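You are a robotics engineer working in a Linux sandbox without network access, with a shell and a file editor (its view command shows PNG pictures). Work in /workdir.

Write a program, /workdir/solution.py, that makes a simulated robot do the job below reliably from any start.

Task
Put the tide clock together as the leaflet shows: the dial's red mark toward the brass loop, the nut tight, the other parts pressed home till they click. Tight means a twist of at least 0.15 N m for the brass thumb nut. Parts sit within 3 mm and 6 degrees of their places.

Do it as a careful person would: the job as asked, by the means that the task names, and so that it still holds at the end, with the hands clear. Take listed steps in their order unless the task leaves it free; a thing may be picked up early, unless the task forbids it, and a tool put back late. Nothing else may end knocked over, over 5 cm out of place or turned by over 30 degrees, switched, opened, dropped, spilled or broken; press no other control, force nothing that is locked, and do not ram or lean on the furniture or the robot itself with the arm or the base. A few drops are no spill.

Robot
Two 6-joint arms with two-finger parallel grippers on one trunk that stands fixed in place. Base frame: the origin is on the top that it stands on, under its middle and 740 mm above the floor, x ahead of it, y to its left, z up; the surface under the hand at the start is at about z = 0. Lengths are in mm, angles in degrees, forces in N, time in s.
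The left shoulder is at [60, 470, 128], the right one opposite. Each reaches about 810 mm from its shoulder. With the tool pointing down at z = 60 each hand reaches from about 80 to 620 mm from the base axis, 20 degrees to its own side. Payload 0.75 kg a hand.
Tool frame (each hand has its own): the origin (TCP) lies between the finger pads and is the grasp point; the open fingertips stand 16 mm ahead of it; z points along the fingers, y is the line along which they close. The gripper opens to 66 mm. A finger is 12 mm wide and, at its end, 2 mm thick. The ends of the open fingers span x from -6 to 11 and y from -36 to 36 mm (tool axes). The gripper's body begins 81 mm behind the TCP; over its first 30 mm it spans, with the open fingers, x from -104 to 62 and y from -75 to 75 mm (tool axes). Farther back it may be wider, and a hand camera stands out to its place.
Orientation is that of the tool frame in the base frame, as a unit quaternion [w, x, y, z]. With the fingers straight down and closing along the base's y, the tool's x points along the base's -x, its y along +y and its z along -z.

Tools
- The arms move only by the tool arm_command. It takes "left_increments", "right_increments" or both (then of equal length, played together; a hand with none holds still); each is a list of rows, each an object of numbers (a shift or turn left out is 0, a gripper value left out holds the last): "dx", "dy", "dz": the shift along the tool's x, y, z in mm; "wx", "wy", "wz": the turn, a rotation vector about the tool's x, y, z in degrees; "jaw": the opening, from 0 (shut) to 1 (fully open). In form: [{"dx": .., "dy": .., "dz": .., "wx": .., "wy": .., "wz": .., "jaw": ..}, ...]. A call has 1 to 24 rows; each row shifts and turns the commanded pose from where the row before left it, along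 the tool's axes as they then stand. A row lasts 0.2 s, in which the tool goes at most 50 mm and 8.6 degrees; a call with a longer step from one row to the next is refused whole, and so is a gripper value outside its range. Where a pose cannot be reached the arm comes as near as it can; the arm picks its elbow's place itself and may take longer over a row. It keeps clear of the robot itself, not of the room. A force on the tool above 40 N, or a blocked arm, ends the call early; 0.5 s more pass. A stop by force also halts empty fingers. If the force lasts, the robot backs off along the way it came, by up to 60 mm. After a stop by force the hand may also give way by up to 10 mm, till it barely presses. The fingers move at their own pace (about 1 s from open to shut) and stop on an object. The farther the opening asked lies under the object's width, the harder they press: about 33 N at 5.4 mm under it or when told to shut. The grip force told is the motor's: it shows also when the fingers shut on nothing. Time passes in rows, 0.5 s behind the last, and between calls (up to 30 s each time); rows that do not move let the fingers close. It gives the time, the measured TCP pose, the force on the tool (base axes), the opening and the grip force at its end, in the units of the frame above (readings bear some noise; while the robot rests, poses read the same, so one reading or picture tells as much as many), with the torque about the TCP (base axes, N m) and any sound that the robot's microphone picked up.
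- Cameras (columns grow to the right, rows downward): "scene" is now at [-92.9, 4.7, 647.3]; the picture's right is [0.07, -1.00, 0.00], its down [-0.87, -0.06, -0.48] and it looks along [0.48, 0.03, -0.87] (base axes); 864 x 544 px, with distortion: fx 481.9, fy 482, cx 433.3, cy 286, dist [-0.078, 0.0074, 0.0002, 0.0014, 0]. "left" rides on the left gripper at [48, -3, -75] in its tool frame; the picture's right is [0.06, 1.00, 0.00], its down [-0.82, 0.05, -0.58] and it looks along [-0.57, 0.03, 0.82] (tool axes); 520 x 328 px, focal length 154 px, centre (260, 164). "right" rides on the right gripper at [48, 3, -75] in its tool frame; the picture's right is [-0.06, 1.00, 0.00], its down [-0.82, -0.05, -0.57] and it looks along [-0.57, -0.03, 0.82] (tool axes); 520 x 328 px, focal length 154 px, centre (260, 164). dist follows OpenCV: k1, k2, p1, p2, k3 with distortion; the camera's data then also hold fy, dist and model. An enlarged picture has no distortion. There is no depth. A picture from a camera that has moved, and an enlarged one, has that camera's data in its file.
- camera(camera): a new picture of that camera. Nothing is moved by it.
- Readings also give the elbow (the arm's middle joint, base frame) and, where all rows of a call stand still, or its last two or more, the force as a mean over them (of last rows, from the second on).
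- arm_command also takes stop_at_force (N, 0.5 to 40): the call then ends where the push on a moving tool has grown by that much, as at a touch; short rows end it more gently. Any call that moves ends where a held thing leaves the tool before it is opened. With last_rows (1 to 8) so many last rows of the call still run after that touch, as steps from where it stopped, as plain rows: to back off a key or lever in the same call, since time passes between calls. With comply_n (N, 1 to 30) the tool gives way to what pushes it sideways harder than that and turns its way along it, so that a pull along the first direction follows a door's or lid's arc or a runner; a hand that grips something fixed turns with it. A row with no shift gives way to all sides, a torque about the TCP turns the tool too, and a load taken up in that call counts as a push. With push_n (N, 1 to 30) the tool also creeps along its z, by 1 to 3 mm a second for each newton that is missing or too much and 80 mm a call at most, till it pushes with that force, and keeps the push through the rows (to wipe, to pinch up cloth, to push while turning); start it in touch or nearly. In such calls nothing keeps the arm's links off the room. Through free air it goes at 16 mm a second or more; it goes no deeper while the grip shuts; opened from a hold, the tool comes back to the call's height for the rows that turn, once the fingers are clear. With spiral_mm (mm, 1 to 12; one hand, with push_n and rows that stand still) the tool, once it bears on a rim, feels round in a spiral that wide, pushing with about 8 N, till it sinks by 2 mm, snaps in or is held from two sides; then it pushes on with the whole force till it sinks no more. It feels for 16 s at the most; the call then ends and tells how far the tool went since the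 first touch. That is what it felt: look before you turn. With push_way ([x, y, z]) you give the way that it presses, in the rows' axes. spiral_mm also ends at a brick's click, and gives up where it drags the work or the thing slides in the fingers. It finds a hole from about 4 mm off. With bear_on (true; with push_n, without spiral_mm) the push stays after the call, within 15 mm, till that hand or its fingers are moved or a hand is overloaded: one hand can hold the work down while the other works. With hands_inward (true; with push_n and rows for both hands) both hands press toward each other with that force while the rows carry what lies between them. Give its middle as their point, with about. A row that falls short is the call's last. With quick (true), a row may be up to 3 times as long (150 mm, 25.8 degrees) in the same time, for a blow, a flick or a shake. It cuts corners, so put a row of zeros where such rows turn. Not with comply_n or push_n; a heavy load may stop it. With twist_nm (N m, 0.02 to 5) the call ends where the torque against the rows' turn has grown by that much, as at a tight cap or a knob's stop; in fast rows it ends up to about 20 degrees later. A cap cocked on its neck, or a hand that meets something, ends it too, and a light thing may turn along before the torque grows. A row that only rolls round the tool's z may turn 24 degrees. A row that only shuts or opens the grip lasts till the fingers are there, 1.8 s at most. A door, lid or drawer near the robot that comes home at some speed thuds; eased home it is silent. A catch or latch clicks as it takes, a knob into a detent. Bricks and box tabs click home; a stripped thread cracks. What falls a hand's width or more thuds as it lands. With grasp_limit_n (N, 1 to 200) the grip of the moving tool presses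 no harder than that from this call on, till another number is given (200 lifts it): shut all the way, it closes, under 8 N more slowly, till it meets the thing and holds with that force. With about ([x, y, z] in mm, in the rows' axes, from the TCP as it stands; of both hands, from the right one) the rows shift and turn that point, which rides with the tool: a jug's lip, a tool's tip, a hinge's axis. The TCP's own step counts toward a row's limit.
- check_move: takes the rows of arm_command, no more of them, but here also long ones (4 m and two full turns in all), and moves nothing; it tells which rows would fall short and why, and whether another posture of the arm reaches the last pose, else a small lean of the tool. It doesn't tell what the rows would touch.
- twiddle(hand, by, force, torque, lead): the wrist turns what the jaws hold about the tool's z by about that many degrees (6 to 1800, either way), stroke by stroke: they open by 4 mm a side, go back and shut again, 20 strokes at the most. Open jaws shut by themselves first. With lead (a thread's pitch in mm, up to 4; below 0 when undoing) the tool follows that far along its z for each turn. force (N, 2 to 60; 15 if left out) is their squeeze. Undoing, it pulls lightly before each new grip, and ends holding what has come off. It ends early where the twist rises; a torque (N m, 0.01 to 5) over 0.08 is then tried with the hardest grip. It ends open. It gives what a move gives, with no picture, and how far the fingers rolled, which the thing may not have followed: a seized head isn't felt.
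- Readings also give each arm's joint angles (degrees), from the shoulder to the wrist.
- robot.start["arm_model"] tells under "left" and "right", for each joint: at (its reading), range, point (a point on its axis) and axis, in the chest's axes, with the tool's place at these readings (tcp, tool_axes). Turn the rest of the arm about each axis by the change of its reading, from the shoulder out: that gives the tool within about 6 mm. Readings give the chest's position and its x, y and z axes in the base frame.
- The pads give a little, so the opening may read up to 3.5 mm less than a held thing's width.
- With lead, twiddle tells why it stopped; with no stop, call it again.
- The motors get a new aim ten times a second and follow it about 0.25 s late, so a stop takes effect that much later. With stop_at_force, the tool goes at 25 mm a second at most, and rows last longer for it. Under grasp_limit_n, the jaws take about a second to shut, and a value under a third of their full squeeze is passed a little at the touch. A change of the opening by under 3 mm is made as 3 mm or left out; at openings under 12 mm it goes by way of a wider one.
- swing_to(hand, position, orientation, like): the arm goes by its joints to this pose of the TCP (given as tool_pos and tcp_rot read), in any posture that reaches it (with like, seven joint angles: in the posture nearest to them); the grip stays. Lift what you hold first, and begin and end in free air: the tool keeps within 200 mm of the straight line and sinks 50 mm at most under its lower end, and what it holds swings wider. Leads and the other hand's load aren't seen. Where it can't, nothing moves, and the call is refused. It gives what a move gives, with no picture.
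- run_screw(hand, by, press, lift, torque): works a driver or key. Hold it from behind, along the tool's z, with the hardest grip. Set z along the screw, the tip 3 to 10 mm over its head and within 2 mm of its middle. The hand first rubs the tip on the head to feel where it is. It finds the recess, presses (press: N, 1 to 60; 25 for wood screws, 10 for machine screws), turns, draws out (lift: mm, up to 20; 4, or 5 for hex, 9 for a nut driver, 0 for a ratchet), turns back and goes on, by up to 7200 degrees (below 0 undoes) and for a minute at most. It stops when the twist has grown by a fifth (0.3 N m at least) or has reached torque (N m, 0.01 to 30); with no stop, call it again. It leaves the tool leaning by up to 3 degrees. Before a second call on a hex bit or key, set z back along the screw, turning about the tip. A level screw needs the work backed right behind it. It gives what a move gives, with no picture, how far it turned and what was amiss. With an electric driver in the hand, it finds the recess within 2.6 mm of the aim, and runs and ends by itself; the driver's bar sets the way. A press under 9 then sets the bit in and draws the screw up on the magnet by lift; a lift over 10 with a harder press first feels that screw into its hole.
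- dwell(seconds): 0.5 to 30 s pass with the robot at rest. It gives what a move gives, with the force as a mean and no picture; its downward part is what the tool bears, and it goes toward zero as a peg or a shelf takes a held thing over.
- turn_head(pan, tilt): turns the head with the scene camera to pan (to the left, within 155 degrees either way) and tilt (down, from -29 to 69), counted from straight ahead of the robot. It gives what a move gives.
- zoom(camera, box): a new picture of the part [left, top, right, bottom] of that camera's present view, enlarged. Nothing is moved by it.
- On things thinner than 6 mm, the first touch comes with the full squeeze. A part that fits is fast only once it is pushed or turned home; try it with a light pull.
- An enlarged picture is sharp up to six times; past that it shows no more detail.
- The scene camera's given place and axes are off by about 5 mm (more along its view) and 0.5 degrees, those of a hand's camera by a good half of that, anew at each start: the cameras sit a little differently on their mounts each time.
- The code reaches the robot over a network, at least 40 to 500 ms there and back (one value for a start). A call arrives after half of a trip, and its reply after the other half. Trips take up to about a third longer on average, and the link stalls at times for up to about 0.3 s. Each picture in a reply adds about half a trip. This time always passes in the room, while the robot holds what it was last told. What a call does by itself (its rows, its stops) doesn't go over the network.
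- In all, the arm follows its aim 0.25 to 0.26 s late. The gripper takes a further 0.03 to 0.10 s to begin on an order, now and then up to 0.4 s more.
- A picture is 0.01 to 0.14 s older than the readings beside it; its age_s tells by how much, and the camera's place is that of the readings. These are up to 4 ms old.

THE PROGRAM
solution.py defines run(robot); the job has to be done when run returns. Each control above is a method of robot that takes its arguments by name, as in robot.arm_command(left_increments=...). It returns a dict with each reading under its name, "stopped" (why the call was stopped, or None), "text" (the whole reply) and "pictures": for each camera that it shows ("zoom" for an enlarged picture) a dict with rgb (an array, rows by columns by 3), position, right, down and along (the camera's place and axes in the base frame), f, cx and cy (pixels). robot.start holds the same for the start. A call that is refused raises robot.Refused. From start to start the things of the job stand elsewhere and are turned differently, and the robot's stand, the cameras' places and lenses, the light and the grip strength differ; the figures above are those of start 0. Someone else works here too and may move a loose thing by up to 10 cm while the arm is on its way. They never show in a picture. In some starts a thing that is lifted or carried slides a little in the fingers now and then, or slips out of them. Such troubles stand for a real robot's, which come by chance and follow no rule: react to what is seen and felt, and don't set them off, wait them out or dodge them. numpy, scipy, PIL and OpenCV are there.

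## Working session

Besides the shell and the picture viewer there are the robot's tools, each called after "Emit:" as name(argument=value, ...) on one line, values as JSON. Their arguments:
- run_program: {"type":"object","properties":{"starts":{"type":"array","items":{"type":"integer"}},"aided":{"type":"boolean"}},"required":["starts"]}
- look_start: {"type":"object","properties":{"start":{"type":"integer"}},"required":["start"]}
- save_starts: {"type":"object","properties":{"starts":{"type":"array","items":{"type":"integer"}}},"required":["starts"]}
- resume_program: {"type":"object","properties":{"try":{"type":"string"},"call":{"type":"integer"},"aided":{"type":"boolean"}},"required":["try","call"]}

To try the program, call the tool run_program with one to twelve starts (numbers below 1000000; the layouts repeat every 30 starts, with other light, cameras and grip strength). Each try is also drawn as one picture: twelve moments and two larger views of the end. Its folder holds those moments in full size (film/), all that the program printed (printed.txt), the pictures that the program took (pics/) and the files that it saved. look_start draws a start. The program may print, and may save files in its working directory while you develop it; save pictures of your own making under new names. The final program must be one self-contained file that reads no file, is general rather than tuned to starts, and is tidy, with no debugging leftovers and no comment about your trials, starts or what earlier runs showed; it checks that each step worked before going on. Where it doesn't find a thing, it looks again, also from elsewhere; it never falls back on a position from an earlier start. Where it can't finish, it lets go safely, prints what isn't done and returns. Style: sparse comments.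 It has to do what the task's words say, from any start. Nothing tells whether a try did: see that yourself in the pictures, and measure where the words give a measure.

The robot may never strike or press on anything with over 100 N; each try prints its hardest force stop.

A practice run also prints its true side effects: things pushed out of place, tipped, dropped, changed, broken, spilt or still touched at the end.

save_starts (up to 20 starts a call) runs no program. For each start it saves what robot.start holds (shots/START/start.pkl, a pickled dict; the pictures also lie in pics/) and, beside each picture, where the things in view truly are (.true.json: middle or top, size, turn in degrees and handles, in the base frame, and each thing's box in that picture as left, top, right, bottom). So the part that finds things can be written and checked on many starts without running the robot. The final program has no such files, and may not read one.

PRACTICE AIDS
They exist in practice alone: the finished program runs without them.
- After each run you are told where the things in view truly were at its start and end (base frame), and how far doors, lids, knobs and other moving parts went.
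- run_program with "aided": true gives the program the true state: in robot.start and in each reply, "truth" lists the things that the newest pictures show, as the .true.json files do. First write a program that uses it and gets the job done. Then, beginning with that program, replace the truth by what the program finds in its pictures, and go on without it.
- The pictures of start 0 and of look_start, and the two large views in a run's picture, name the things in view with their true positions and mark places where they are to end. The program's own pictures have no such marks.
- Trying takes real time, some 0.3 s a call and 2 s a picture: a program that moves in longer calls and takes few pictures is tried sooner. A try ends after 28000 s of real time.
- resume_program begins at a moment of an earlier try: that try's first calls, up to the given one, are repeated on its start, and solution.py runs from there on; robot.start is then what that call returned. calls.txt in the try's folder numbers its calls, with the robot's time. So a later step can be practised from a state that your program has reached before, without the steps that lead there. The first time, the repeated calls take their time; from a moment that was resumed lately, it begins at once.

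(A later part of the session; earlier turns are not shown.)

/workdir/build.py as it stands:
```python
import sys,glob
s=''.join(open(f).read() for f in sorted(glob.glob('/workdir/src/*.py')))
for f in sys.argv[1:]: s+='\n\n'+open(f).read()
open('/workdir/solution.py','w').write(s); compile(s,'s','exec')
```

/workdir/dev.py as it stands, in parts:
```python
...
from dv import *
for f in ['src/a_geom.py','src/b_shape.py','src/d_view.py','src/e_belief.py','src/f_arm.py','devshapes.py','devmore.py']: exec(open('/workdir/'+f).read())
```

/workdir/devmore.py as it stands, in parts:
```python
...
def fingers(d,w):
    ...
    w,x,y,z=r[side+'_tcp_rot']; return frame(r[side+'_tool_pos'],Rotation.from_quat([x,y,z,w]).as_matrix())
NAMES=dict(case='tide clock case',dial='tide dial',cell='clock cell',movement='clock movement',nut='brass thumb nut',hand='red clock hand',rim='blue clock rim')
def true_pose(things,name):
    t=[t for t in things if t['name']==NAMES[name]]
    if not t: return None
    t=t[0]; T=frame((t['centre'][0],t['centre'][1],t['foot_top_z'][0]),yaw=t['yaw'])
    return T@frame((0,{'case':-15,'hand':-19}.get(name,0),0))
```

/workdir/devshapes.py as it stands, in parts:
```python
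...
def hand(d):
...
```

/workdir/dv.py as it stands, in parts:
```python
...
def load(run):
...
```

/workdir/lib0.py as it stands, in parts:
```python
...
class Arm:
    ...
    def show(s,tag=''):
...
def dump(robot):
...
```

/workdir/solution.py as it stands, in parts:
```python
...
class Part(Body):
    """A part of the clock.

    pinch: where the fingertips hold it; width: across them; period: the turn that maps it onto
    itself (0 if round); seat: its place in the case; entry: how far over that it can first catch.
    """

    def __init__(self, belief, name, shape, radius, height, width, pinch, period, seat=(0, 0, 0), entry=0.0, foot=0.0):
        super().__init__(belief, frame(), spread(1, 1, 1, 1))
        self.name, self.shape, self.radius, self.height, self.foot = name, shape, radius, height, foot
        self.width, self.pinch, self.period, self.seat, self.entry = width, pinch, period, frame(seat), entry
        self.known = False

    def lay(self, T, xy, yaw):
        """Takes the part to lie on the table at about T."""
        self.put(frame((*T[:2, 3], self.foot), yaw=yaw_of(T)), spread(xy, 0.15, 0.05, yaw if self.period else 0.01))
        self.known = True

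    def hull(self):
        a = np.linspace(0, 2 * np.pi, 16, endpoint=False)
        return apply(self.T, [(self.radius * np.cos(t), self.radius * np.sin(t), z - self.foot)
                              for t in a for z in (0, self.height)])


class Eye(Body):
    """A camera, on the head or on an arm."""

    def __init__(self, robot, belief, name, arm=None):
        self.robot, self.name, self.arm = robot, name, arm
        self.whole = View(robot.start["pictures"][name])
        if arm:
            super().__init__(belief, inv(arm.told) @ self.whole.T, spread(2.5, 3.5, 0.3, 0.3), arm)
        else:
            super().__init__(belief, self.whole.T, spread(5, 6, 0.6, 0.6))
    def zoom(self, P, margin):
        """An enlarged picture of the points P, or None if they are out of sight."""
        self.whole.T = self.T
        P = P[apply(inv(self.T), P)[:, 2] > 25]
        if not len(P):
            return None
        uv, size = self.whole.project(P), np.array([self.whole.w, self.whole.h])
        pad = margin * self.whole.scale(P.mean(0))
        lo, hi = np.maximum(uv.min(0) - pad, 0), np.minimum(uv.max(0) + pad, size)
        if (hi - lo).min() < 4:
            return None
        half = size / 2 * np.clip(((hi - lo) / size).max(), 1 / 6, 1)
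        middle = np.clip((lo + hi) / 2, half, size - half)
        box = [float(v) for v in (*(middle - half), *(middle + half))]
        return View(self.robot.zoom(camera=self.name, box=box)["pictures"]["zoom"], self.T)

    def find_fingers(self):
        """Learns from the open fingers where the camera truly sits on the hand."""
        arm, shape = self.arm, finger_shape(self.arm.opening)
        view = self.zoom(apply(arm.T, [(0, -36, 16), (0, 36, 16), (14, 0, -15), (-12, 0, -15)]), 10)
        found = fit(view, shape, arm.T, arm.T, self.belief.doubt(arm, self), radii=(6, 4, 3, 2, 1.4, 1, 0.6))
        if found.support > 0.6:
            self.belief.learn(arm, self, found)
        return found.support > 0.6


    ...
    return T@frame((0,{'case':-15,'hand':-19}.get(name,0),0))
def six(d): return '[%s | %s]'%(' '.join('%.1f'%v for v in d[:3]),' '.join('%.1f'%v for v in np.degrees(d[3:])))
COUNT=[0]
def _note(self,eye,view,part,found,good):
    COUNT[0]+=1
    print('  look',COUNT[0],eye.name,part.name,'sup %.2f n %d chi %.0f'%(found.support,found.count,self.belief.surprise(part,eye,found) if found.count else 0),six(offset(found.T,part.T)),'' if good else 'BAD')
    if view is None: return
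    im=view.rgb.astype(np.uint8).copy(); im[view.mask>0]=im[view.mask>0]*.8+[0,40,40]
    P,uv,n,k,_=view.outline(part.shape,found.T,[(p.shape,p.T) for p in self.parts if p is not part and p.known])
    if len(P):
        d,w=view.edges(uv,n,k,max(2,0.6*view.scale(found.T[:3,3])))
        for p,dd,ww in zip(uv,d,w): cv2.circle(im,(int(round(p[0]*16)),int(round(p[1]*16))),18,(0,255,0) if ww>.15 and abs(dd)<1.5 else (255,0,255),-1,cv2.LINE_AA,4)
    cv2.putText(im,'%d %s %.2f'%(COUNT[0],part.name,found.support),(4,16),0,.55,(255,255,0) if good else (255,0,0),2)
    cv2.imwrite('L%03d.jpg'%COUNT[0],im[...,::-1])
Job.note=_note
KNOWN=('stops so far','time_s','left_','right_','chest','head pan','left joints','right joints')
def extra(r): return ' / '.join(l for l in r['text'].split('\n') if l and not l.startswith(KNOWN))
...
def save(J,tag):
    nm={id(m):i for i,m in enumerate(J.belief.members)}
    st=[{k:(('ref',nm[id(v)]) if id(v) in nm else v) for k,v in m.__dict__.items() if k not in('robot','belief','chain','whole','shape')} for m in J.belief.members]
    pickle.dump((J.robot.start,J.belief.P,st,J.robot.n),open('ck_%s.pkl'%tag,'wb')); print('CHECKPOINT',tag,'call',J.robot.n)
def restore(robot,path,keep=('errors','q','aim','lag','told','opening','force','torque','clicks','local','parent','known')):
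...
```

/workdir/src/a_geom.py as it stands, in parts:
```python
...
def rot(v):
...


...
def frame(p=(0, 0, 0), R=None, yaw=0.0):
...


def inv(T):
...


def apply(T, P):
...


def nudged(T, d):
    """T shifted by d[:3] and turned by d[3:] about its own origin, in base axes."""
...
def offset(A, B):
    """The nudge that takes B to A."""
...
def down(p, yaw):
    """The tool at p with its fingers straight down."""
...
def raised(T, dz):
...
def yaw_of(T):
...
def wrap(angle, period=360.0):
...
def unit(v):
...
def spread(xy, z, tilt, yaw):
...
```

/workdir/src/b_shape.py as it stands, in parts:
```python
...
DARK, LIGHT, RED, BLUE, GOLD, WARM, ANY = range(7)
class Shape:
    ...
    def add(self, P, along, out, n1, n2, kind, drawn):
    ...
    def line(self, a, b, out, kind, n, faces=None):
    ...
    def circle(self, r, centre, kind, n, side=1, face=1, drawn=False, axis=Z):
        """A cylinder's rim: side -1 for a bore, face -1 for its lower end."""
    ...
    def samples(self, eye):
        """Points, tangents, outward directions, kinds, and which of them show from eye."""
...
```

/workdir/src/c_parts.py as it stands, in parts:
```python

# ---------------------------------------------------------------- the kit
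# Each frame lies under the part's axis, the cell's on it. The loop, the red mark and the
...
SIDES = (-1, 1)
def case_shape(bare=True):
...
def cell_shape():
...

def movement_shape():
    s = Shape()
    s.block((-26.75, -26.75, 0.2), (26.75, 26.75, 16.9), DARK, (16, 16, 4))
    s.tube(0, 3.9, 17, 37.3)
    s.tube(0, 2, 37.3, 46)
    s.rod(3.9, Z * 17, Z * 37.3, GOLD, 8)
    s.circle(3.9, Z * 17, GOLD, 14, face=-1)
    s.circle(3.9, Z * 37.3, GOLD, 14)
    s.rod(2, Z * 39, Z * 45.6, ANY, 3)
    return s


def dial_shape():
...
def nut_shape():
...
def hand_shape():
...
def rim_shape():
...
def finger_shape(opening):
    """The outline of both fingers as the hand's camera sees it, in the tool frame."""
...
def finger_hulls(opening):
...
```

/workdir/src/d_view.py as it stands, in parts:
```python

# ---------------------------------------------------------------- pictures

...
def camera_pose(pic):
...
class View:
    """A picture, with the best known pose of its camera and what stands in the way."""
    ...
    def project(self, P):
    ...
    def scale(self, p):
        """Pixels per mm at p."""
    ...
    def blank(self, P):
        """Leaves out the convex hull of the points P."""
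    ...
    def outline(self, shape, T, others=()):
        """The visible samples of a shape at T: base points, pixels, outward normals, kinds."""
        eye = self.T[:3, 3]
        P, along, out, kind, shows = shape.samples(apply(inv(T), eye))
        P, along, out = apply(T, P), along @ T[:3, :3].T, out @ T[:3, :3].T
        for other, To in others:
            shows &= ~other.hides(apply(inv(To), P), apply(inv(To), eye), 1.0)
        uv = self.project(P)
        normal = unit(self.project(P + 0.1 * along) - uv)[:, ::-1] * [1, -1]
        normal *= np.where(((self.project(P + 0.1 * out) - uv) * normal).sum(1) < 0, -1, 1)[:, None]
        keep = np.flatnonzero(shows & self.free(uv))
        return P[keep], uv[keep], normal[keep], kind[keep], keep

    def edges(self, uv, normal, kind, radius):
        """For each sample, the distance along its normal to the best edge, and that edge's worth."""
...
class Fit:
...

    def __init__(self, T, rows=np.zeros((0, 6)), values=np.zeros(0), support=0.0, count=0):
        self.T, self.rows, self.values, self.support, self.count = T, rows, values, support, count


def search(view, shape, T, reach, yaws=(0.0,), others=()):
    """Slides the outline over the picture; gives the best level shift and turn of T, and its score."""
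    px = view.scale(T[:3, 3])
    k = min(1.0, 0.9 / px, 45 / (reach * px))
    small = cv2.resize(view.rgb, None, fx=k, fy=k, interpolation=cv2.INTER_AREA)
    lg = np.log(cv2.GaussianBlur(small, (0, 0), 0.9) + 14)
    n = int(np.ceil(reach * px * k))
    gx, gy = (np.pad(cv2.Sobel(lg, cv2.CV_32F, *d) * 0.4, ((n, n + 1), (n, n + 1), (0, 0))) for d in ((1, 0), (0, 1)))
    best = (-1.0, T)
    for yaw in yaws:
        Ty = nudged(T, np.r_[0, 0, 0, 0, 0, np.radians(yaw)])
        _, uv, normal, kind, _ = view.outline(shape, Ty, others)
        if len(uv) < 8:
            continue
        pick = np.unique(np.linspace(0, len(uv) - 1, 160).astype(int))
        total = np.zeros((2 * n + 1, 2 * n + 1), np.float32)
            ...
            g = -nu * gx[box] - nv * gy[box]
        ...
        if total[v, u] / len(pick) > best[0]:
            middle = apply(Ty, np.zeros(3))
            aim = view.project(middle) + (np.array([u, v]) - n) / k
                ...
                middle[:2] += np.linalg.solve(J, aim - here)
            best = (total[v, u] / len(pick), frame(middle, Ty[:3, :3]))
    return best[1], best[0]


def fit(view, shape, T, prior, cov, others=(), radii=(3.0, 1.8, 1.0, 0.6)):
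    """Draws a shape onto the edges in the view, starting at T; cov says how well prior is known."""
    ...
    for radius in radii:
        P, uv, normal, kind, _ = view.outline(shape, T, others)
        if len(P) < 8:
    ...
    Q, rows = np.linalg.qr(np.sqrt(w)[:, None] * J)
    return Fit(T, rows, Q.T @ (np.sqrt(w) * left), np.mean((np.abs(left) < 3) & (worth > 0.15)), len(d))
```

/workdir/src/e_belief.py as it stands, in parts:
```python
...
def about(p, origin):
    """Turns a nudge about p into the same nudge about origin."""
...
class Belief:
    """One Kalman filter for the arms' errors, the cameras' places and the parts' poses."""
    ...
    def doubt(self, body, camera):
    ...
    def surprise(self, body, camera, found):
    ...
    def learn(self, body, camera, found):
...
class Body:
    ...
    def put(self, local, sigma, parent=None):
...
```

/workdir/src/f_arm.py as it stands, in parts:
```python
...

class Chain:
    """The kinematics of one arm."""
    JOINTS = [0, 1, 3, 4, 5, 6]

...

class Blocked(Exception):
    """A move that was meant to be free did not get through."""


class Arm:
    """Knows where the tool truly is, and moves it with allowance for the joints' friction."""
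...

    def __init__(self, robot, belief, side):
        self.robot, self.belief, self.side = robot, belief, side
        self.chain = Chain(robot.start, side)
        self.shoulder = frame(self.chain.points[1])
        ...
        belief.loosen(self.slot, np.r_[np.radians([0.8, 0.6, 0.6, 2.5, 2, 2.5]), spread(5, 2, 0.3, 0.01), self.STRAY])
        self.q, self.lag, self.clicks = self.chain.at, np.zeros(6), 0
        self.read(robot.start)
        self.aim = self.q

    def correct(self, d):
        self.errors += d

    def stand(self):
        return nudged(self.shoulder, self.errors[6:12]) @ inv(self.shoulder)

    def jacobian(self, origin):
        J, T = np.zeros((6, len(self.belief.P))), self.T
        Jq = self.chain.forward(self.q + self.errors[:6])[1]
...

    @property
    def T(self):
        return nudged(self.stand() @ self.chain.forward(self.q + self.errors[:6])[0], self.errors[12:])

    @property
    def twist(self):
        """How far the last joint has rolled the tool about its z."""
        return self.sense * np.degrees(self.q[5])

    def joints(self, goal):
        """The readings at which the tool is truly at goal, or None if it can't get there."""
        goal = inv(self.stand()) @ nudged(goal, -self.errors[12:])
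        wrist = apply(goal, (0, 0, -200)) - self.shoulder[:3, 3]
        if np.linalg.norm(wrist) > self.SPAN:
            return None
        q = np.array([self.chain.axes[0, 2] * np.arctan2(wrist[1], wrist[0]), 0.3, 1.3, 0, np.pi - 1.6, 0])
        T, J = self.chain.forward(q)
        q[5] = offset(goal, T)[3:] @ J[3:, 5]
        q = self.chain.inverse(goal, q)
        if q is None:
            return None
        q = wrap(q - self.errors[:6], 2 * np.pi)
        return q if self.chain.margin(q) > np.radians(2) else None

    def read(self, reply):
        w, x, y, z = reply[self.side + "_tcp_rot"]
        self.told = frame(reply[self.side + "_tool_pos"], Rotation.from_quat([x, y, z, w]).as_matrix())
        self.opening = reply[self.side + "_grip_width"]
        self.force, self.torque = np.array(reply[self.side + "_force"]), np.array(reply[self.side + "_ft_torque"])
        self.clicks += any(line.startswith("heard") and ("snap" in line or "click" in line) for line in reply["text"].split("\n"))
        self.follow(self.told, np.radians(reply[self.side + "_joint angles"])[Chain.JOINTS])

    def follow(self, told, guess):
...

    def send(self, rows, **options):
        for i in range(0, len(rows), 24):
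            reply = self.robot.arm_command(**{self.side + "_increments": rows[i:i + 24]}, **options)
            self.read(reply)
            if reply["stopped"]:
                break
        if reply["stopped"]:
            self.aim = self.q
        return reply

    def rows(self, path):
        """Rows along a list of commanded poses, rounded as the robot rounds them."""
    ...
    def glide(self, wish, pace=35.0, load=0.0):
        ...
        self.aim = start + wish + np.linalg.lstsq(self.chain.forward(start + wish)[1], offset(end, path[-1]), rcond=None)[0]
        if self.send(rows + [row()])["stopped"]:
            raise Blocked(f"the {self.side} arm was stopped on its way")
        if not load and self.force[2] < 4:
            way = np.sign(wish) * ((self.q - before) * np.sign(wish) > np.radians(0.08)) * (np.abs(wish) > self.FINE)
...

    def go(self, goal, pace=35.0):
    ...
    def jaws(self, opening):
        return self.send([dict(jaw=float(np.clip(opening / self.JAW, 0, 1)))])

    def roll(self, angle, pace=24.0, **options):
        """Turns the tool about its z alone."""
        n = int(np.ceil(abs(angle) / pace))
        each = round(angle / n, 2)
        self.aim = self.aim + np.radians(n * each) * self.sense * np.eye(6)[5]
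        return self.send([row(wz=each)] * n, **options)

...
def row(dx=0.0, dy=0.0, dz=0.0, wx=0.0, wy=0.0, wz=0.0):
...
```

```bash
cd /workdir && python3 - <<'EOF'
import re
p='src/d_view.py'; s=open(p).read()
s=s.replace('''    def __init__(self, T, rows=np.zeros((0, 6)), values=np.zeros(0), support=0.0, count=0):
        self.T, self.rows, self.values, self.support, self.count = T, rows, values, support, count


def search(view, shape, T, reach, yaws=(0.0,), others=()):
    """Slides the outline over the picture; gives the best level shift and turn of T, and its score."""
    px = view.scale(T[:3, 3])''','''    def __init__(self, T, rows=np.zeros((0, 6)), values=(), kinds=(), met=()):
        self.T, self.rows, self.values, self.kinds, self.met = T, rows, np.array(values), np.array(kinds), np.array(met)
        self.support = self.met.mean() if len(met) else 0.0

    def share(self, kind):
        """The support among the edges of one kind; 0 if too few of them show."""
        met = self.met[self.kinds == kind]
        return met.mean() if len(met) > 5 else 0.0


def search(view, shape, starts, reach, others=()):
    """Slides the outline of each start over the picture, and gives the pose that matches best."""
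    px = view.scale(starts[0][:3, 3])''')
s=s.replace('''    best = (-1.0, T)
    for yaw in yaws:
        Ty = nudged(T, np.r_[0, 0, 0, 0, 0, np.radians(yaw)])
        _, uv, normal, kind, _ = view.outline(shape, Ty, others)''','''    best = (-1.0, starts[len(starts) // 2])
    for T in starts:
        _, uv, normal, kind = view.outline(shape, T, others)''')
s=s.replace('''            middle = apply(Ty, np.zeros(3))''','''            middle = T[:3, 3].copy()''')
s=s.replace('''frame(middle, Ty[:3, :3]))
    return best[1], best[0]''','''frame(middle, T[:3, :3]))
    return best[1]''')
s=s.replace("P, uv, normal, kind, _ = view.outline","P, uv, normal, kind = view.outline")
s=s.replace("radii=(3.0, 1.8, 1.0, 0.6)","radii=(3, 2, 1.4, 1, 0.6)")
s=s.replace('''        keep = np.flatnonzero(shows & self.free(uv))
        return P[keep], uv[keep], normal[keep], kind[keep], keep''','''        keep = shows & self.free(uv)
        return P[keep], uv[keep], normal[keep], kind[keep]''')
s=s.replace("np.mean((np.abs(left) < 3) & (worth > 0.15)), len(d))","kind, (np.abs(left) < 3) & (worth > 0.15))")
open(p,'w').write(s)
p='src/e_belief.py'; s=open(p).read()
s=s.replace('''    def correct(self, d):
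        self.local = nudged(self.local, d)
''','''    def correct(self, d):
        self.local = nudged(self.local, d)

    def shake(self, sigma, pivot=None):
        """Allows that it has moved on its parent, turning about pivot or about its own origin."""
        M = np.eye(6) if pivot is None else about(pivot, self.local[:3, 3])
        self.belief.P[self.slot, self.slot] += (M * np.square(sigma)) @ M.T
''')
open(p,'w').write(s)
p='src/c_parts.py'; s=open(p).read()
s=s.replace("# ---------------------------------------------------------------- the kit","# ---------------------------------------------------------------- the kit's outlines")
open(p,'w').write(s.lstrip('\n').join(['\n\n','']))
EOF
cat > src/d_wmap.py <<'EOF'


class Map:
    """A view laid flat on the table: its colours beside the table's, and the room between things."""
    CELL, LEVEL = 2.5, 6.0
    CORNER, SIZE = np.array([-60.0, -480.0]), (272, 456)

    def __init__(self, view):
        self.eye = view.T[:3, 3]
        self.xy = self.CORNER + self.CELL * np.stack(np.indices(self.SIZE), -1)
        points = np.concatenate([self.xy, np.full((*self.SIZE, 1), self.LEVEL)], -1)
        uv = view.project(points).clip(-5000, 5000).astype(np.float32)
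        self.seen = view.free(uv.reshape(-1, 2)).reshape(self.SIZE) & (apply(inv(view.T), points)[..., 2] > 20)
        lg = np.log(cv2.remap(view.smooth, uv, None, cv2.INTER_LINEAR) + 8)
        middle = self.seen & (np.abs(self.xy - (240, 50)) < (200, 400)).all(-1)
        lg -= np.median(lg[middle], axis=0) if middle.any() else 0
        r, g, b = np.moveaxis(lg, -1, 0)
        light, tint = lg.mean(-1), lg.std(-1)
        slope = np.hypot(cv2.Sobel(light, cv2.CV_32F, 1, 0), cv2.Sobel(light, cv2.CV_32F, 0, 1)) / 8
        self.colours = {name: np.clip(v, 0, 1) * self.seen for name, v in dict(
            blue=(b - r - 0.2) / 0.2, warm=(r - b - 0.25) / 0.2, dark=(-light - 0.45) / 0.3,
            red=np.minimum(r - g - 0.3, r + b - 2 * g - 0.1) / 0.2,
            odd=np.maximum.reduce([(tint - 0.07) / 0.05, (slope - 0.05) / 0.04, (-light - 0.7) / 0.2])).items()}

    def cells(self, P):
        """The cells in which the points P show."""
        flat = self.eye + (P - self.eye) * (self.eye[2] - self.LEVEL) / (self.eye[2] - P[..., 2:])
        return np.round((flat[..., :2] - self.CORNER) / self.CELL).astype(np.int32).clip(0, np.subtract(self.SIZE, 1))

    def point(self, xy, z):
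        """The point at height z that shows at xy."""
        return self.eye + (np.r_[xy, self.LEVEL] - self.eye) * (self.eye[2] - z) / (self.eye[2] - self.LEVEL)

    def cover(self, P):
        """The cells that the convex hull of the points P hides, with a small border."""
        mask = np.zeros(self.SIZE, np.uint8)
        cv2.fillConvexPoly(mask, cv2.convexHull(self.cells(P)[:, ::-1].copy()), 1)
        return cv2.dilate(mask, np.ones((7, 7), np.uint8)) > 0

    def ring(self, colour, r_in, r_out):
        n = int(r_out / self.CELL) + 1
        r = self.CELL * np.hypot(*np.mgrid[-n:n + 1, -n:n + 1])
        kernel = ((r >= r_in) & (r <= r_out)).astype(np.float32)
        return cv2.filter2D(self.colours[colour], -1, kernel / kernel.sum(), borderType=cv2.BORDER_CONSTANT)

    def candidates(self, rings, taken=()):
        """The places that best match rings of (colour, r_in, r_out, share); a share below 0 speaks against."""
        score = np.ones(self.SIZE, np.float32)
        for colour, r_in, r_out, share in rings:
            amount = np.minimum(self.ring(colour, r_in, r_out) / abs(share), 1)
            score *= amount if share > 0 else 1 - amount
        for P in taken:
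            score[self.cover(P)] *= 0.25
        score, places = cv2.GaussianBlur(score, (0, 0), 1.2), []
        while len(places) < 5 and score.max() > 0.08:
            places.append(self.xy[np.unravel_index(np.argmax(score), self.SIZE)])
            score[np.linalg.norm(self.xy - places[-1], axis=-1) < max(25, 0.6 * rings[0][2])] = 0
        return places

    def room(self, own=None):
        """For each cell, the distance to the nearest thing other than the one with the points own."""
        free = self.seen & (self.colours["odd"] < 0.5)
        if own is not None:
            free |= self.cover(own)
        return cv2.distanceTransform(free.astype(np.uint8), cv2.DIST_L2, 5) * self.CELL
EOF
python3 - <<'EOF'
p='/workdir/src/f_arm.py'; s=open(p).read()
s=s.replace('''class Chain:
    """The kinematics''','''class Trouble(Exception):
    """A step did not work."""


class Link:
    """The robot's controls. Every reply brings the arms up to date, and its clicks are counted."""

    def __init__(self, robot):
        self.robot, self.start, self.arms, self.clicks = robot, robot.start, [], 0

    def __call__(self, control, **arguments):
        try:
            reply = getattr(self.robot, control)(**arguments)
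        except self.robot.Refused as refusal:
            raise Trouble(f"{control} was refused: {refusal}")
        sounds = " ".join(line for line in reply["text"].split("\\n") if line.startswith("heard"))
        self.clicks += "snap" in sounds or "click" in sounds
        for arm in self.arms:
            if arm.side + "_tool_pos" in reply:
                arm.read(reply)
        return reply


class Chain:
    """The kinematics''')
s=s.replace('''class Blocked(Exception):
    """A move that was meant to be free did not get through."""


''','')
s=s.replace('Blocked(','Trouble(')
s=s.replace('''    def __init__(self, robot, belief, side):
        self.robot, self.belief, self.side = robot, belief, side
        self.chain = Chain(robot.start, side)''','''    def __init__(self, link, belief, side):
        self.link, self.belief, self.side = link, belief, side
        self.chain = Chain(link.start, side)''')
s=s.replace('''        self.q, self.lag, self.clicks = self.chain.at, np.zeros(6), 0
        self.read(robot.start)
        self.aim = self.q
''','''        self.q, self.lag = self.chain.at, np.zeros(6)
        self.read(link.start)
        self.aim = self.q
        link.arms.append(self)
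''')
s=s.replace('''        self.clicks += any(line.startswith("heard") and ("snap" in line or "click" in line) for line in reply["text"].split("\\n"))
''','''        self.elbow = np.array(reply[self.side + "_elbow"])
''')
s=s.replace('''            reply = self.robot.arm_command(**{self.side + "_increments": rows[i:i + 24]}, **options)
            self.read(reply)
            if reply["stopped"]:
                break
        if reply["stopped"]:
            self.aim = self.q
        return reply
''','''            stopped = self.link("arm_command", **{self.side + "_increments": rows[i:i + 24]})["stopped"]
            if stopped:
                self.aim = self.q
                raise Trouble(stopped)
''').replace("def send(self, rows, **options):","def send(self, rows):")
s=s.replace('''        if self.send(rows + [row()])["stopped"]:
            raise Trouble(f"the {self.side} arm was stopped on its way")
''','''        self.send(rows + [row()])
''')
s=s.replace("        return self.send([dict(jaw","        self.send([dict(jaw")
s=s.replace("def roll(self, angle, pace=24.0, **options):","def roll(self, angle):").replace("abs(angle) / pace))\n        each","abs(angle) / 24)) or 1\n        each").replace("        return self.send([row(wz=each)] * n, **options)","        self.send([row(wz=each)] * n)")
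s=s.replace('''    def joints(self, goal):''','''    @property
    def roll_torque(self):
        return -self.torque @ self.told[:3, 2]

    def hover(self, p, twist=0.0):
        """The pose at p with the fingers straight down and that twist."""
        way = np.subtract(p, self.shoulder[:3, 3])
        return down(p, np.degrees(np.arctan2(way[1], way[0])) - twist)

    def span(self, T):
        return np.linalg.norm(apply(T, (0, 0, -200)) - self.shoulder[:3, 3])

    def within_reach(self, T):
        """T, drawn toward the shoulder as far as need be."""
        way = unit((self.shoulder[:3, 3] - T[:3, 3]) * (1, 1, 0))
        poses = (frame(T[:3, 3] + d * way, T[:3, :3]) for d in range(0, 400, 4))
        return next((pose for pose in poses if self.joints(pose) is not None), T)

    def hulls(self):
        """Clouds of points round the gripper's body and the links."""
        cube = np.array([(x, y, z) for x in SIDES for y in SIDES for z in SIDES])
        wrist, shoulder = apply(self.T, (0, 0, -200)), self.shoulder[:3, 3]
        body = apply(self.T, cube * (83, 75, 35) + (-21, 0, -110))
        return [body] + [np.vstack([a + 36 * cube, b + 36 * cube])
                         for a, b in ((body.mean(0), wrist), (wrist, self.elbow), (self.elbow, shoulder))]

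    def joints(self, goal):''')
s=s.replace('''        wrist = apply(goal, (0, 0, -200)) - self.shoulder[:3, 3]
        if np.linalg.norm(wrist) > self.SPAN:
            return None
''','''        if self.span(goal) > self.SPAN:
            return None
        wrist = apply(goal, (0, 0, -200)) - self.shoulder[:3, 3]
''')
open(p,'w').write(s)
EOF
cat > src/g_eye.py <<'EOF'


class Head:
    """The scene camera's place as it is told."""

    def __init__(self, belief, T):
        self.belief, self.T = belief, T

    def jacobian(self, origin):
        return np.zeros((6, len(self.belief.P)))


class Eye(Body):
    """A camera, on the head or on an arm."""

    def __init__(self, link, belief, name, arm=None):
        self.link, self.name, self.arm = link, name, arm
        self.whole = View(link.start["pictures"][name])
        if arm:
            super().__init__(belief, inv(arm.told) @ self.whole.T, spread(2.5, 3.5, 0.3, 0.3), arm)
        else:
            super().__init__(belief, frame(), spread(5, 6, 0.6, 0.6), Head(belief, self.whole.T))

    def picture(self):
        pic = self.link("camera", camera=self.name)["pictures"][self.name]
        if not self.arm:
            self.parent.T = camera_pose(pic)
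        return View(pic, self.T)

    def zoom(self, P, margin):
        """An enlarged picture of the points P, or None if they are out of sight."""
        self.whole.T = self.T
        P = P[apply(inv(self.T), P)[:, 2] > 25]
        if not len(P):
            return None
        uv, size = self.whole.project(P), np.array([self.whole.w, self.whole.h])
        pad = margin * self.whole.scale(P.mean(0))
        lo, hi = np.maximum(uv.min(0) - pad, 0), np.minimum(uv.max(0) + pad, size)
        if (hi - lo).min() < 4:
            return None
        half = size / 2 * np.clip(((hi - lo) / size).max(), 1 / 6, 1)
        middle = np.clip((lo + hi) / 2, half, size - half)
        box = [float(v) for v in (*(middle - half), *(middle + half))]
        pic = self.link("zoom", camera=self.name, box=box)["pictures"]["zoom"]
        return View(pic, self.T)

    def find_fingers(self):
        """Learns from the open fingers where the camera truly sits on the hand."""
        arm, shape = self.arm, finger_shape(self.arm.opening)
        view = self.zoom(apply(arm.T, [(0, -36, 16), (0, 36, 16), (14, 0, -15), (-12, 0, -15)]), 10)
        found = fit(view, shape, arm.T, arm.T, self.belief.doubt(arm, self), radii=(6, 4, 3, 2, 1.4, 1, 0.6))
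        if found.support > 0.6:
            self.belief.learn(arm, self, found)
        return found.support > 0.6


# ---------------------------------------------------------------- the parts

TIP = np.array([3.0, 0, 15.8])


def pointing(p, yaw, lean=0.0):
    """The tool with its fingertips at p; lean tips the wrist toward the tool's +x."""
    return down(np.add(p, Z * 5 * abs(np.sin(np.radians(lean)))), yaw) @ frame(R=rot(-Y * np.radians(lean))) @ frame(-TIP)


class Part(Body):
    """A part of the clock.

    rings: how it shows on the Map, at the height level; mark: the kind of edge that tells it from other things;
    width and pinches: across the fingers, and where their tips hold it; gap: how much wider they open to let go;
    period: the turn that maps it onto itself (0 if round); seat: its place in the case;
    entry and rest: how far over the seat it can first catch, and where it lies before it is pressed.
    """
    foot, gap, carry, period, mark, clicks = 0.0, 12.0, 72.0, 360, ANY, True
    yaws, leans = (0, 180), (0, 10, -10, 18, -18)

    def __init__(self, belief):
        super().__init__(belief, frame(), spread(1, 1, 1, 1))
        self.known = self.fast = False

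    def lay(self, T, xy, yaw):
        """Takes the part to lie on the table at about T."""
        self.put(frame((*T[:2, 3], self.foot), yaw=yaw_of(T)), spread(xy, 0.15, 0.05, yaw if self.period else 0.01))
        self.known = True

    def points(self):
        return apply(self.T, self.shape.samples(Z * 500)[0])

    def hull(self):
        a = np.linspace(0, 2 * np.pi, 16, endpoint=False)
        return apply(self.T, [(self.radius * np.cos(t), self.radius * np.sin(t), z - self.foot)
                              for t in a for z in (0, self.height)])

    def aloft(self, T):
        return raised(T, max(self.carry + self.foot - T[2, 3], 0))

    def grips(self):
        """The ways to hold it: a cost, and the tool's pose in the part's frame."""
        return [((lean / 12) ** 2 + self.hiding(yaw), frame(yaw=yaw) @ pointing(pinch, 0, lean))
                for yaw in self.yaws for pinch in self.pinches for lean in self.leans]

    def hiding(self, yaw):
        return 0.0

    def turns(self):
        """The turns of the part that are as good as one another on its seat."""
        return [frame(yaw=yaw) for yaw in range(0, 360, self.period or 20)]


class Case(Part):
    name, shape, mark = "case", case_shape(), GOLD
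    rings, level = [("warm", 0, 80, 1), ("warm", 105, 125, -1)], 22
    radius, height = 115, 41


class Cell(Part):
    name, shape, mark = "cell", cell_shape(), GOLD
    rings, level = [("blue", 0, 9, 0.8), ("warm", 8, 26, 0.06), ("blue", 27, 36, -0.4)], 8
    radius, height, foot, width, pinches, gap = 27, 14, 7.0, 13.6, [(0, 0, -4)], 6
    seat, entry, rest, top = (0, 50.5, 19.6), 15, 6.5, 6.8

    def turns(self):
        """Rolled a little, so that the hand leans away from the case's wall."""
        return [frame(R=rot(X * np.radians(angle))) for angle in (10, 18)]


class Movement(Part):
    name, shape, mark, period, yaws = "movement", movement_shape(), GOLD, 90, (0, 90, 180, 270)
    rings, level = [("dark", 8, 25, 1), ("dark", 46, 56, -1), ("warm", 0, 30, 0.03)], 10
    radius, height, width, pinches = 38, 47, 53.5, [(0, 0, 5)]
    seat, entry, rest, top = (0, 0, 11.4), 7, 0.8, 17


class Pointer(Part):
    """A part that is held by a round hub, best with its mark in sight between the fingers."""
    yaws = (50, 70, 90, 110, 130, 230, 250, 270, 290, 310)

    def hiding(self, yaw):
        return (wrap(yaw - 90, 180) / 25) ** 2


class Dial(Pointer):
    name, shape, mark, clicks = "dial", dial_shape(), RED, False
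    rings, level = [("blue", 20, 66, 0.3), ("warm", 0, 10, 0.7), ("blue", 80, 95, -0.5)], 8
    radius, height, width, pinches = 73, 12, 23.7, [(0, 0, 5)]
    seat, entry, rest = (0, 0, 28.8), 30, 0


class Nut(Part):
    name, shape, clicks, period, yaws, leans = "nut", nut_shape(), False, 0, range(0, 360, 20), (0,)
    rings, level = [("odd", 0, 14, 0.8), ("odd", 22, 30, -1), ("warm", 0, 16, 0.05), ("blue", 0, 25, -0.15)], 5
    radius, height, width, pinches = 14, 8, 27, [(0, 0, 1.5)]
    seat, entry, rest, pitch = (0, 0, 41.1), 17, 7.4, 1.25


class Hand(Pointer):
    name, shape, mark = "hand", hand_shape(), RED
    rings, level = [("red", 0, 8, 1), ("red", 10, 40, 0.04), ("red", 14, 22, -0.8)], 6
    radius, height, width, pinches = 59, 12, 14.9, [(0, 0, 3)]
    seat, entry, rest, top = (0, 0, 50.3), 8, 1, 11.4


class Rim(Part):
    name, shape, mark, period, yaws = "rim", rim_shape(), BLUE, 0, range(0, 360, 20)
    rings, level = [("blue", 76, 86, 1), ("blue", 30, 62, -0.6)], 10
    radius, height, width, pinches, gap, carry = 86, 18, 12, [(0, 80, 7), (0, -80, 7)], 8, 84
    seat, entry, rest, top = (0, 0, 36), 6, 1, 18
EOF
cat > src/h_bench.py <<'EOF'


# ---------------------------------------------------------------- looking

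class Bench:
    """The robot and the kit, and what is known of where everything is."""
    PARK = {"left": (260, 360, 280), "right": (200, -300, 280)}
    PANS, TILT = (8, 36, -20), 62

    def __init__(self, robot):
        self.link, self.belief = Link(robot), Belief()
        self.arms = self.left, self.right = [Arm(self.link, self.belief, side) for side in ("left", "right")]
        for arm in self.arms:
            arm.eye, arm.gauged = Eye(self.link, self.belief, arm.side, arm), False
        self.scene, self.pan, self.table = Eye(self.link, self.belief, "scene"), None, None
        self.parts = [kind(self.belief) for kind in (Case, Cell, Movement, Dial, Nut, Hand, Rim)]
        self.case, self.cell, self.movement, self.dial, self.nut, self.hand, self.rim = self.parts

    def held(self, arm):
        return next((part for part in self.parts if part.parent is arm), None)

    def rise(self, arm, z=95.0):
        if arm.T[2, 3] < z - 10:
            arm.go(arm.within_reach(raised(arm.T, z - arm.T[2, 3])))

    def fly(self, arm, goal):
        """Goes over the things on the table to goal, or as near to it as the arm reaches."""
        self.rise(arm)
        arm.go(arm.within_reach(goal))

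    def park(self, *arms):
        for arm in arms:
            if not self.held(arm) and np.linalg.norm(arm.T[:3, 3] - self.PARK[arm.side]) > 40:
                self.rise(arm, 120)
                arm.go(down(self.PARK[arm.side], 0))
                if arm.opening < arm.JAW - 3:
                    arm.jaws(arm.JAW)

    def masked(self, eye, view):
        for arm in self.arms:
            if view and eye.arm in (None, arm):
                opening = self.held(arm).width if self.held(arm) else arm.opening
                for hull in [apply(arm.T, P) for P in finger_hulls(opening)] + ([] if eye.arm else arm.hulls()):
                    view.blank(hull)
        return view

    def others(self, part):
        return [(other.shape, other.T) for other in self.parts if other is not part and other.known]

    def measure(self, eye, view, part):
        """Fits a part in a view, searching as widely as its pose is in doubt."""
        view.T = eye.T
        cov, others, starts = self.belief.doubt(part, eye), self.others(part), [part.T]
        size, way = np.linalg.eigh(cov[3:, 3:])
        for k, most in ((2, 4), (1, 2)):
            n = min(most, int(np.sqrt(size[k]) * part.radius))
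            nudge = cov[:, 3:] @ way[:, k] / np.sqrt(size[k]) * 2.5 / (n + 0.5)
            starts = [nudged(T, i * nudge) for T in starts for i in range(-n, n + 1)]
        reach = 3 * np.sqrt(cov[0, 0] + cov[1, 1])
        T = search(view, part.shape, starts, max(reach, 2.5), others) if reach > 2.5 or len(starts) > 1 else part.T
        return fit(view, part.shape, T, part.T, cov, others)

    def match(self, eye, view, part):
        """Learns a part's pose from a view; gives the fit, or None if the part isn't there."""
        found = self.measure(eye, view, part)
        if found.support < 0.5 or len(found.met) < 20 or self.belief.surprise(part, eye, found) > 40:
            return None
        self.belief.learn(part, eye, found)
        return found

    def look(self, eye, part, *also):
        """Looks at a part, and at others in the same picture."""
        margin = 6 + 2 * np.sqrt(np.trace(self.belief.doubt(part, eye)[:3, :3]))
        view = self.masked(eye, eye.zoom(part.hull(), margin))
        found = view and self.match(eye, view, part)
        for other in also if found else ():
            self.match(eye, view, other)
        return found

    def find(self, eye, part, *also):
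        """Like look, but allows that the part has been pushed a little."""
        found = self.look(eye, part, *also)
        if not found:
            before = self.belief.P.copy()
            part.shake(spread(5, 3, 4, 6) if part.parent else spread(6, 0, 0, 6))
            found = self.look(eye, part, *also)
            if not found:
                self.belief.P = before
        return found

    def turn_head(self, pan):
        if pan != self.pan:
            self.link("turn_head", pan=pan, tilt=self.TILT)
            self.pan = pan
        self.table = Map(self.masked(self.scene, self.scene.picture()))

    def survey(self, eye, table, part):
        """Looks for a part all over the table."""
        part.known, best = False, (0.6, None)
        taken = [other.points() for other in self.parts if other.known and not other.parent]
        step = 150 / part.radius
        for xy in table.candidates(part.rings, taken):
            part.lay(frame(table.point(xy, part.level)), 10, 1)
            reach = 12 + 2 * np.sqrt(np.trace(self.belief.doubt(part, eye)[:2, :2])) / 2
            view = self.masked(eye, eye.zoom(part.hull(), reach))
            if view:
                starts = [part.T @ frame(yaw=yaw) for yaw in np.arange(0, part.period or 1, step)]
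                part.lay(search(view, part.shape, starts, reach, self.others(part)), 3, step)
                found = self.measure(eye, view, part)
                quality = min(found.support, 0.25 + found.share(part.mark))
                if quality > best[0]:
                    best = (quality, found.T)
            if best[0] > 0.8:
                break
        if best[1] is not None:
            part.lay(best[1], 10, 2)
        part.known = best[1] is not None and bool(self.look(eye, part))
        return part.known

    def viewpoints(self):
        """One view of the table after another, first from the head and then from the hands."""
        for pan in self.PANS:
            self.turn_head(pan)
            yield self.scene, self.table
        self.turn_head(self.PANS[0])
        for arm, places in zip(self.arms, ([(170, 130), (310, 230), (330, 430)], [(170, -130), (300, -130)])):
            for xy in places if not any(map(self.held, self.arms)) else ():
                self.fly(arm, arm.hover((*xy, 170)))
                yield arm.eye, Map(self.masked(arm.eye, arm.eye.picture()))
            self.park(arm)

    def locate(self, part):
        if part.known and self.find(self.scene, part):
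            return
        if not any(self.survey(eye, table, part) for eye, table in self.viewpoints()):
            raise Trouble(f"the {part.name} can't be found")
        self.park(*self.arms)

    def gauge(self, arm, part):
        """Learns an arm's errors by looking at one thing in several postures."""
        arm.gauged = True
        centre = part.T[:3, 3] * (1, 1, 0)
        way = (arm.shoulder[:3, 3] - centre) * (1, 1, 0)
        near = max(np.linalg.norm(way) - 520, 0)
        for twist, back, z in ((-30, 35, 130), (70, 30, 110), (-130, 15, 105)):
            self.fly(arm, arm.hover(centre + unit(way) * max(back, near) + Z * z, twist))
            if not self.find(arm.eye, part):
                arm.gauged = False
                raise Trouble(f"the {part.name} isn't where it was")
EOF
cat > src/i_job.py <<'EOF'
EOF
cat > dbg.py <<'EOF'
import pickle,time
np.set_printoptions(precision=2,suppress=True,linewidth=200)
NAMES=dict(case='tide clock case',dial='tide dial',cell='clock cell',movement='clock movement',nut='brass thumb nut',hand='red clock hand',rim='blue clock rim')
def true_pose(things,name):
    t=[t for t in things or [] if t['name']==NAMES[name]]
    if not t: return None
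    t=t[0]; T=frame((t['centre'][0],t['centre'][1],t['foot_top_z'][0]),yaw=t['yaw'])
    return T@frame((0,{'case':-15,'hand':-19}.get(name,0),0))
def six(d): return '[%s | %s]'%(' '.join('%.1f'%v for v in d[:3]),' '.join('%.1f'%v for v in np.degrees(d[3:])))
class D: count=0; n=0; truth=None; t=0; job=None; draw=True
def _measure(self,eye,view,part,_m=Bench.measure):
    found=_m(self,eye,view,part); D.count+=1
    chi=self.belief.surprise(part,eye,found) if len(found.met) else 0
    good=found.support>=.5 and chi<=40 and len(found.met)>=20
    tr=[t for t in D.truth or [] if t['name']==NAMES[part.name]]
    print('    look',D.count,eye.name,part.name,'sup %.2f mark %.2f n %d chi %.0f'%(found.support,found.share(part.mark),len(found.met),chi),six(offset(found.T,part.T)),'at',np.round(found.T[:3,3],1),'%.1f'%yaw_of(found.T),'' if good else 'BAD',
          *(['TRUE',np.round(true_pose(tr,part.name)[:3,3]),tr[0]['yaw'],tr[0]['tilt']] if tr else []))
    if D.draw:
        im=view.rgb.astype(np.uint8).copy(); im[view.mask>0]=im[view.mask>0]*.8+[0,40,40]
        P,uv,n,k=view.outline(part.shape,found.T,self.others(part))
        if len(P):
            d,w=view.edges(uv,n,k,max(2,0.6*view.scale(found.T[:3,3])))
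            for p,dd,ww in zip(uv,d,w): cv2.circle(im,(int(round(p[0]*16)),int(round(p[1]*16))),18,(0,255,0) if ww>.15 and abs(dd)<1.5 else (255,0,255),-1,cv2.LINE_AA,4)
        cv2.putText(im,'%d %s %.2f'%(D.count,part.name,found.support),(4,16),0,.55,(255,255,0) if good else (255,0,0),2)
        cv2.imwrite('L%03d.jpg'%D.count,im[...,::-1],[cv2.IMWRITE_JPEG_QUALITY,80])
    return found
Bench.measure=_measure
KNOWN=('stops so far','time_s','left_','right_','chest','head pan','left joints','right joints')
def extra(r): return ' / '.join(l for l in r['text'].split('\n') if l and not l.startswith(KNOWN))
def _call(self,control,_c=Link.__call__,**kw):
    o=_c(self,control,**kw); D.n+=1; D.t=o.get('time_s',D.t)
    if control in('zoom','camera'): D.truth=o.get('truth')
    elif extra(o): print('    >>',D.n,control,extra(o)[:300])
    return o
Link.__call__=_call
def trace(cls,*names):
    for name in names:
        def f(self,*a,_f=getattr(cls,name),_n=name,**k):
            print('  ##',_n,*[getattr(x,'name',getattr(x,'side','')) for x in a],'call',D.n,'t %.0f'%D.t)
            return _f(self,*a,**k)
        setattr(cls,name,f)
trace(Bench,'survey','gauge','locate')
SKIP=('link','belief','chain','whole','shape')
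def save(J,tag):
    objs=J.belief.members+[J.scene.parent]; nm={id(m):i for i,m in enumerate(objs)}
    st=[{k:(('ref',nm[id(v)]) if id(v) in nm else v) for k,v in m.__dict__.items() if k not in SKIP} for m in objs]
    pickle.dump((J.link.start,J.belief.P,st,D.n,J.pan,J.link.clicks),open('ck_%s.pkl'%tag,'wb')); print('CHECKPOINT',tag,'call',D.n)
def restore(robot,path,cls):
    start,P,st,D.n,pan,clicks=pickle.load(open(path,'rb'))
    class R:
        Refused=robot.Refused
        def __getattr__(s,k): return getattr(robot,k)
    r=R(); r.start=start; J=cls(r); J.belief.P=P; J.pan=pan; J.link.clicks=clicks; objs=J.belief.members+[J.scene.parent]
    for m,d in zip(objs,st):
        for k,v in d.items(): setattr(m,k,objs[v[1]] if isinstance(v,tuple) and v[:1]==('ref',) else v)
    return J
EOF
cat > e1.py <<'EOF'
def run(robot):
    J=Bench(robot); J.park(*J.arms)
    for a in J.arms: print('fingers',a.eye.find_fingers(),a.eye.local[:3,3])
    J.turn_head(8)
    for p in (J.case,J.dial,J.rim,J.movement,J.cell,J.hand,J.nut):
        t=time.time(); print(J.survey(J.scene,J.table,p),'%.1f s'%(time.time()-t))
    J.gauge(J.left,J.case); J.park(J.left); J.gauge(J.right,J.rim)
    for a in J.arms: print(np.degrees(a.errors[:6]))
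EOF
python3 build.py dbg.py e1.py
```

```text
(no output)
```

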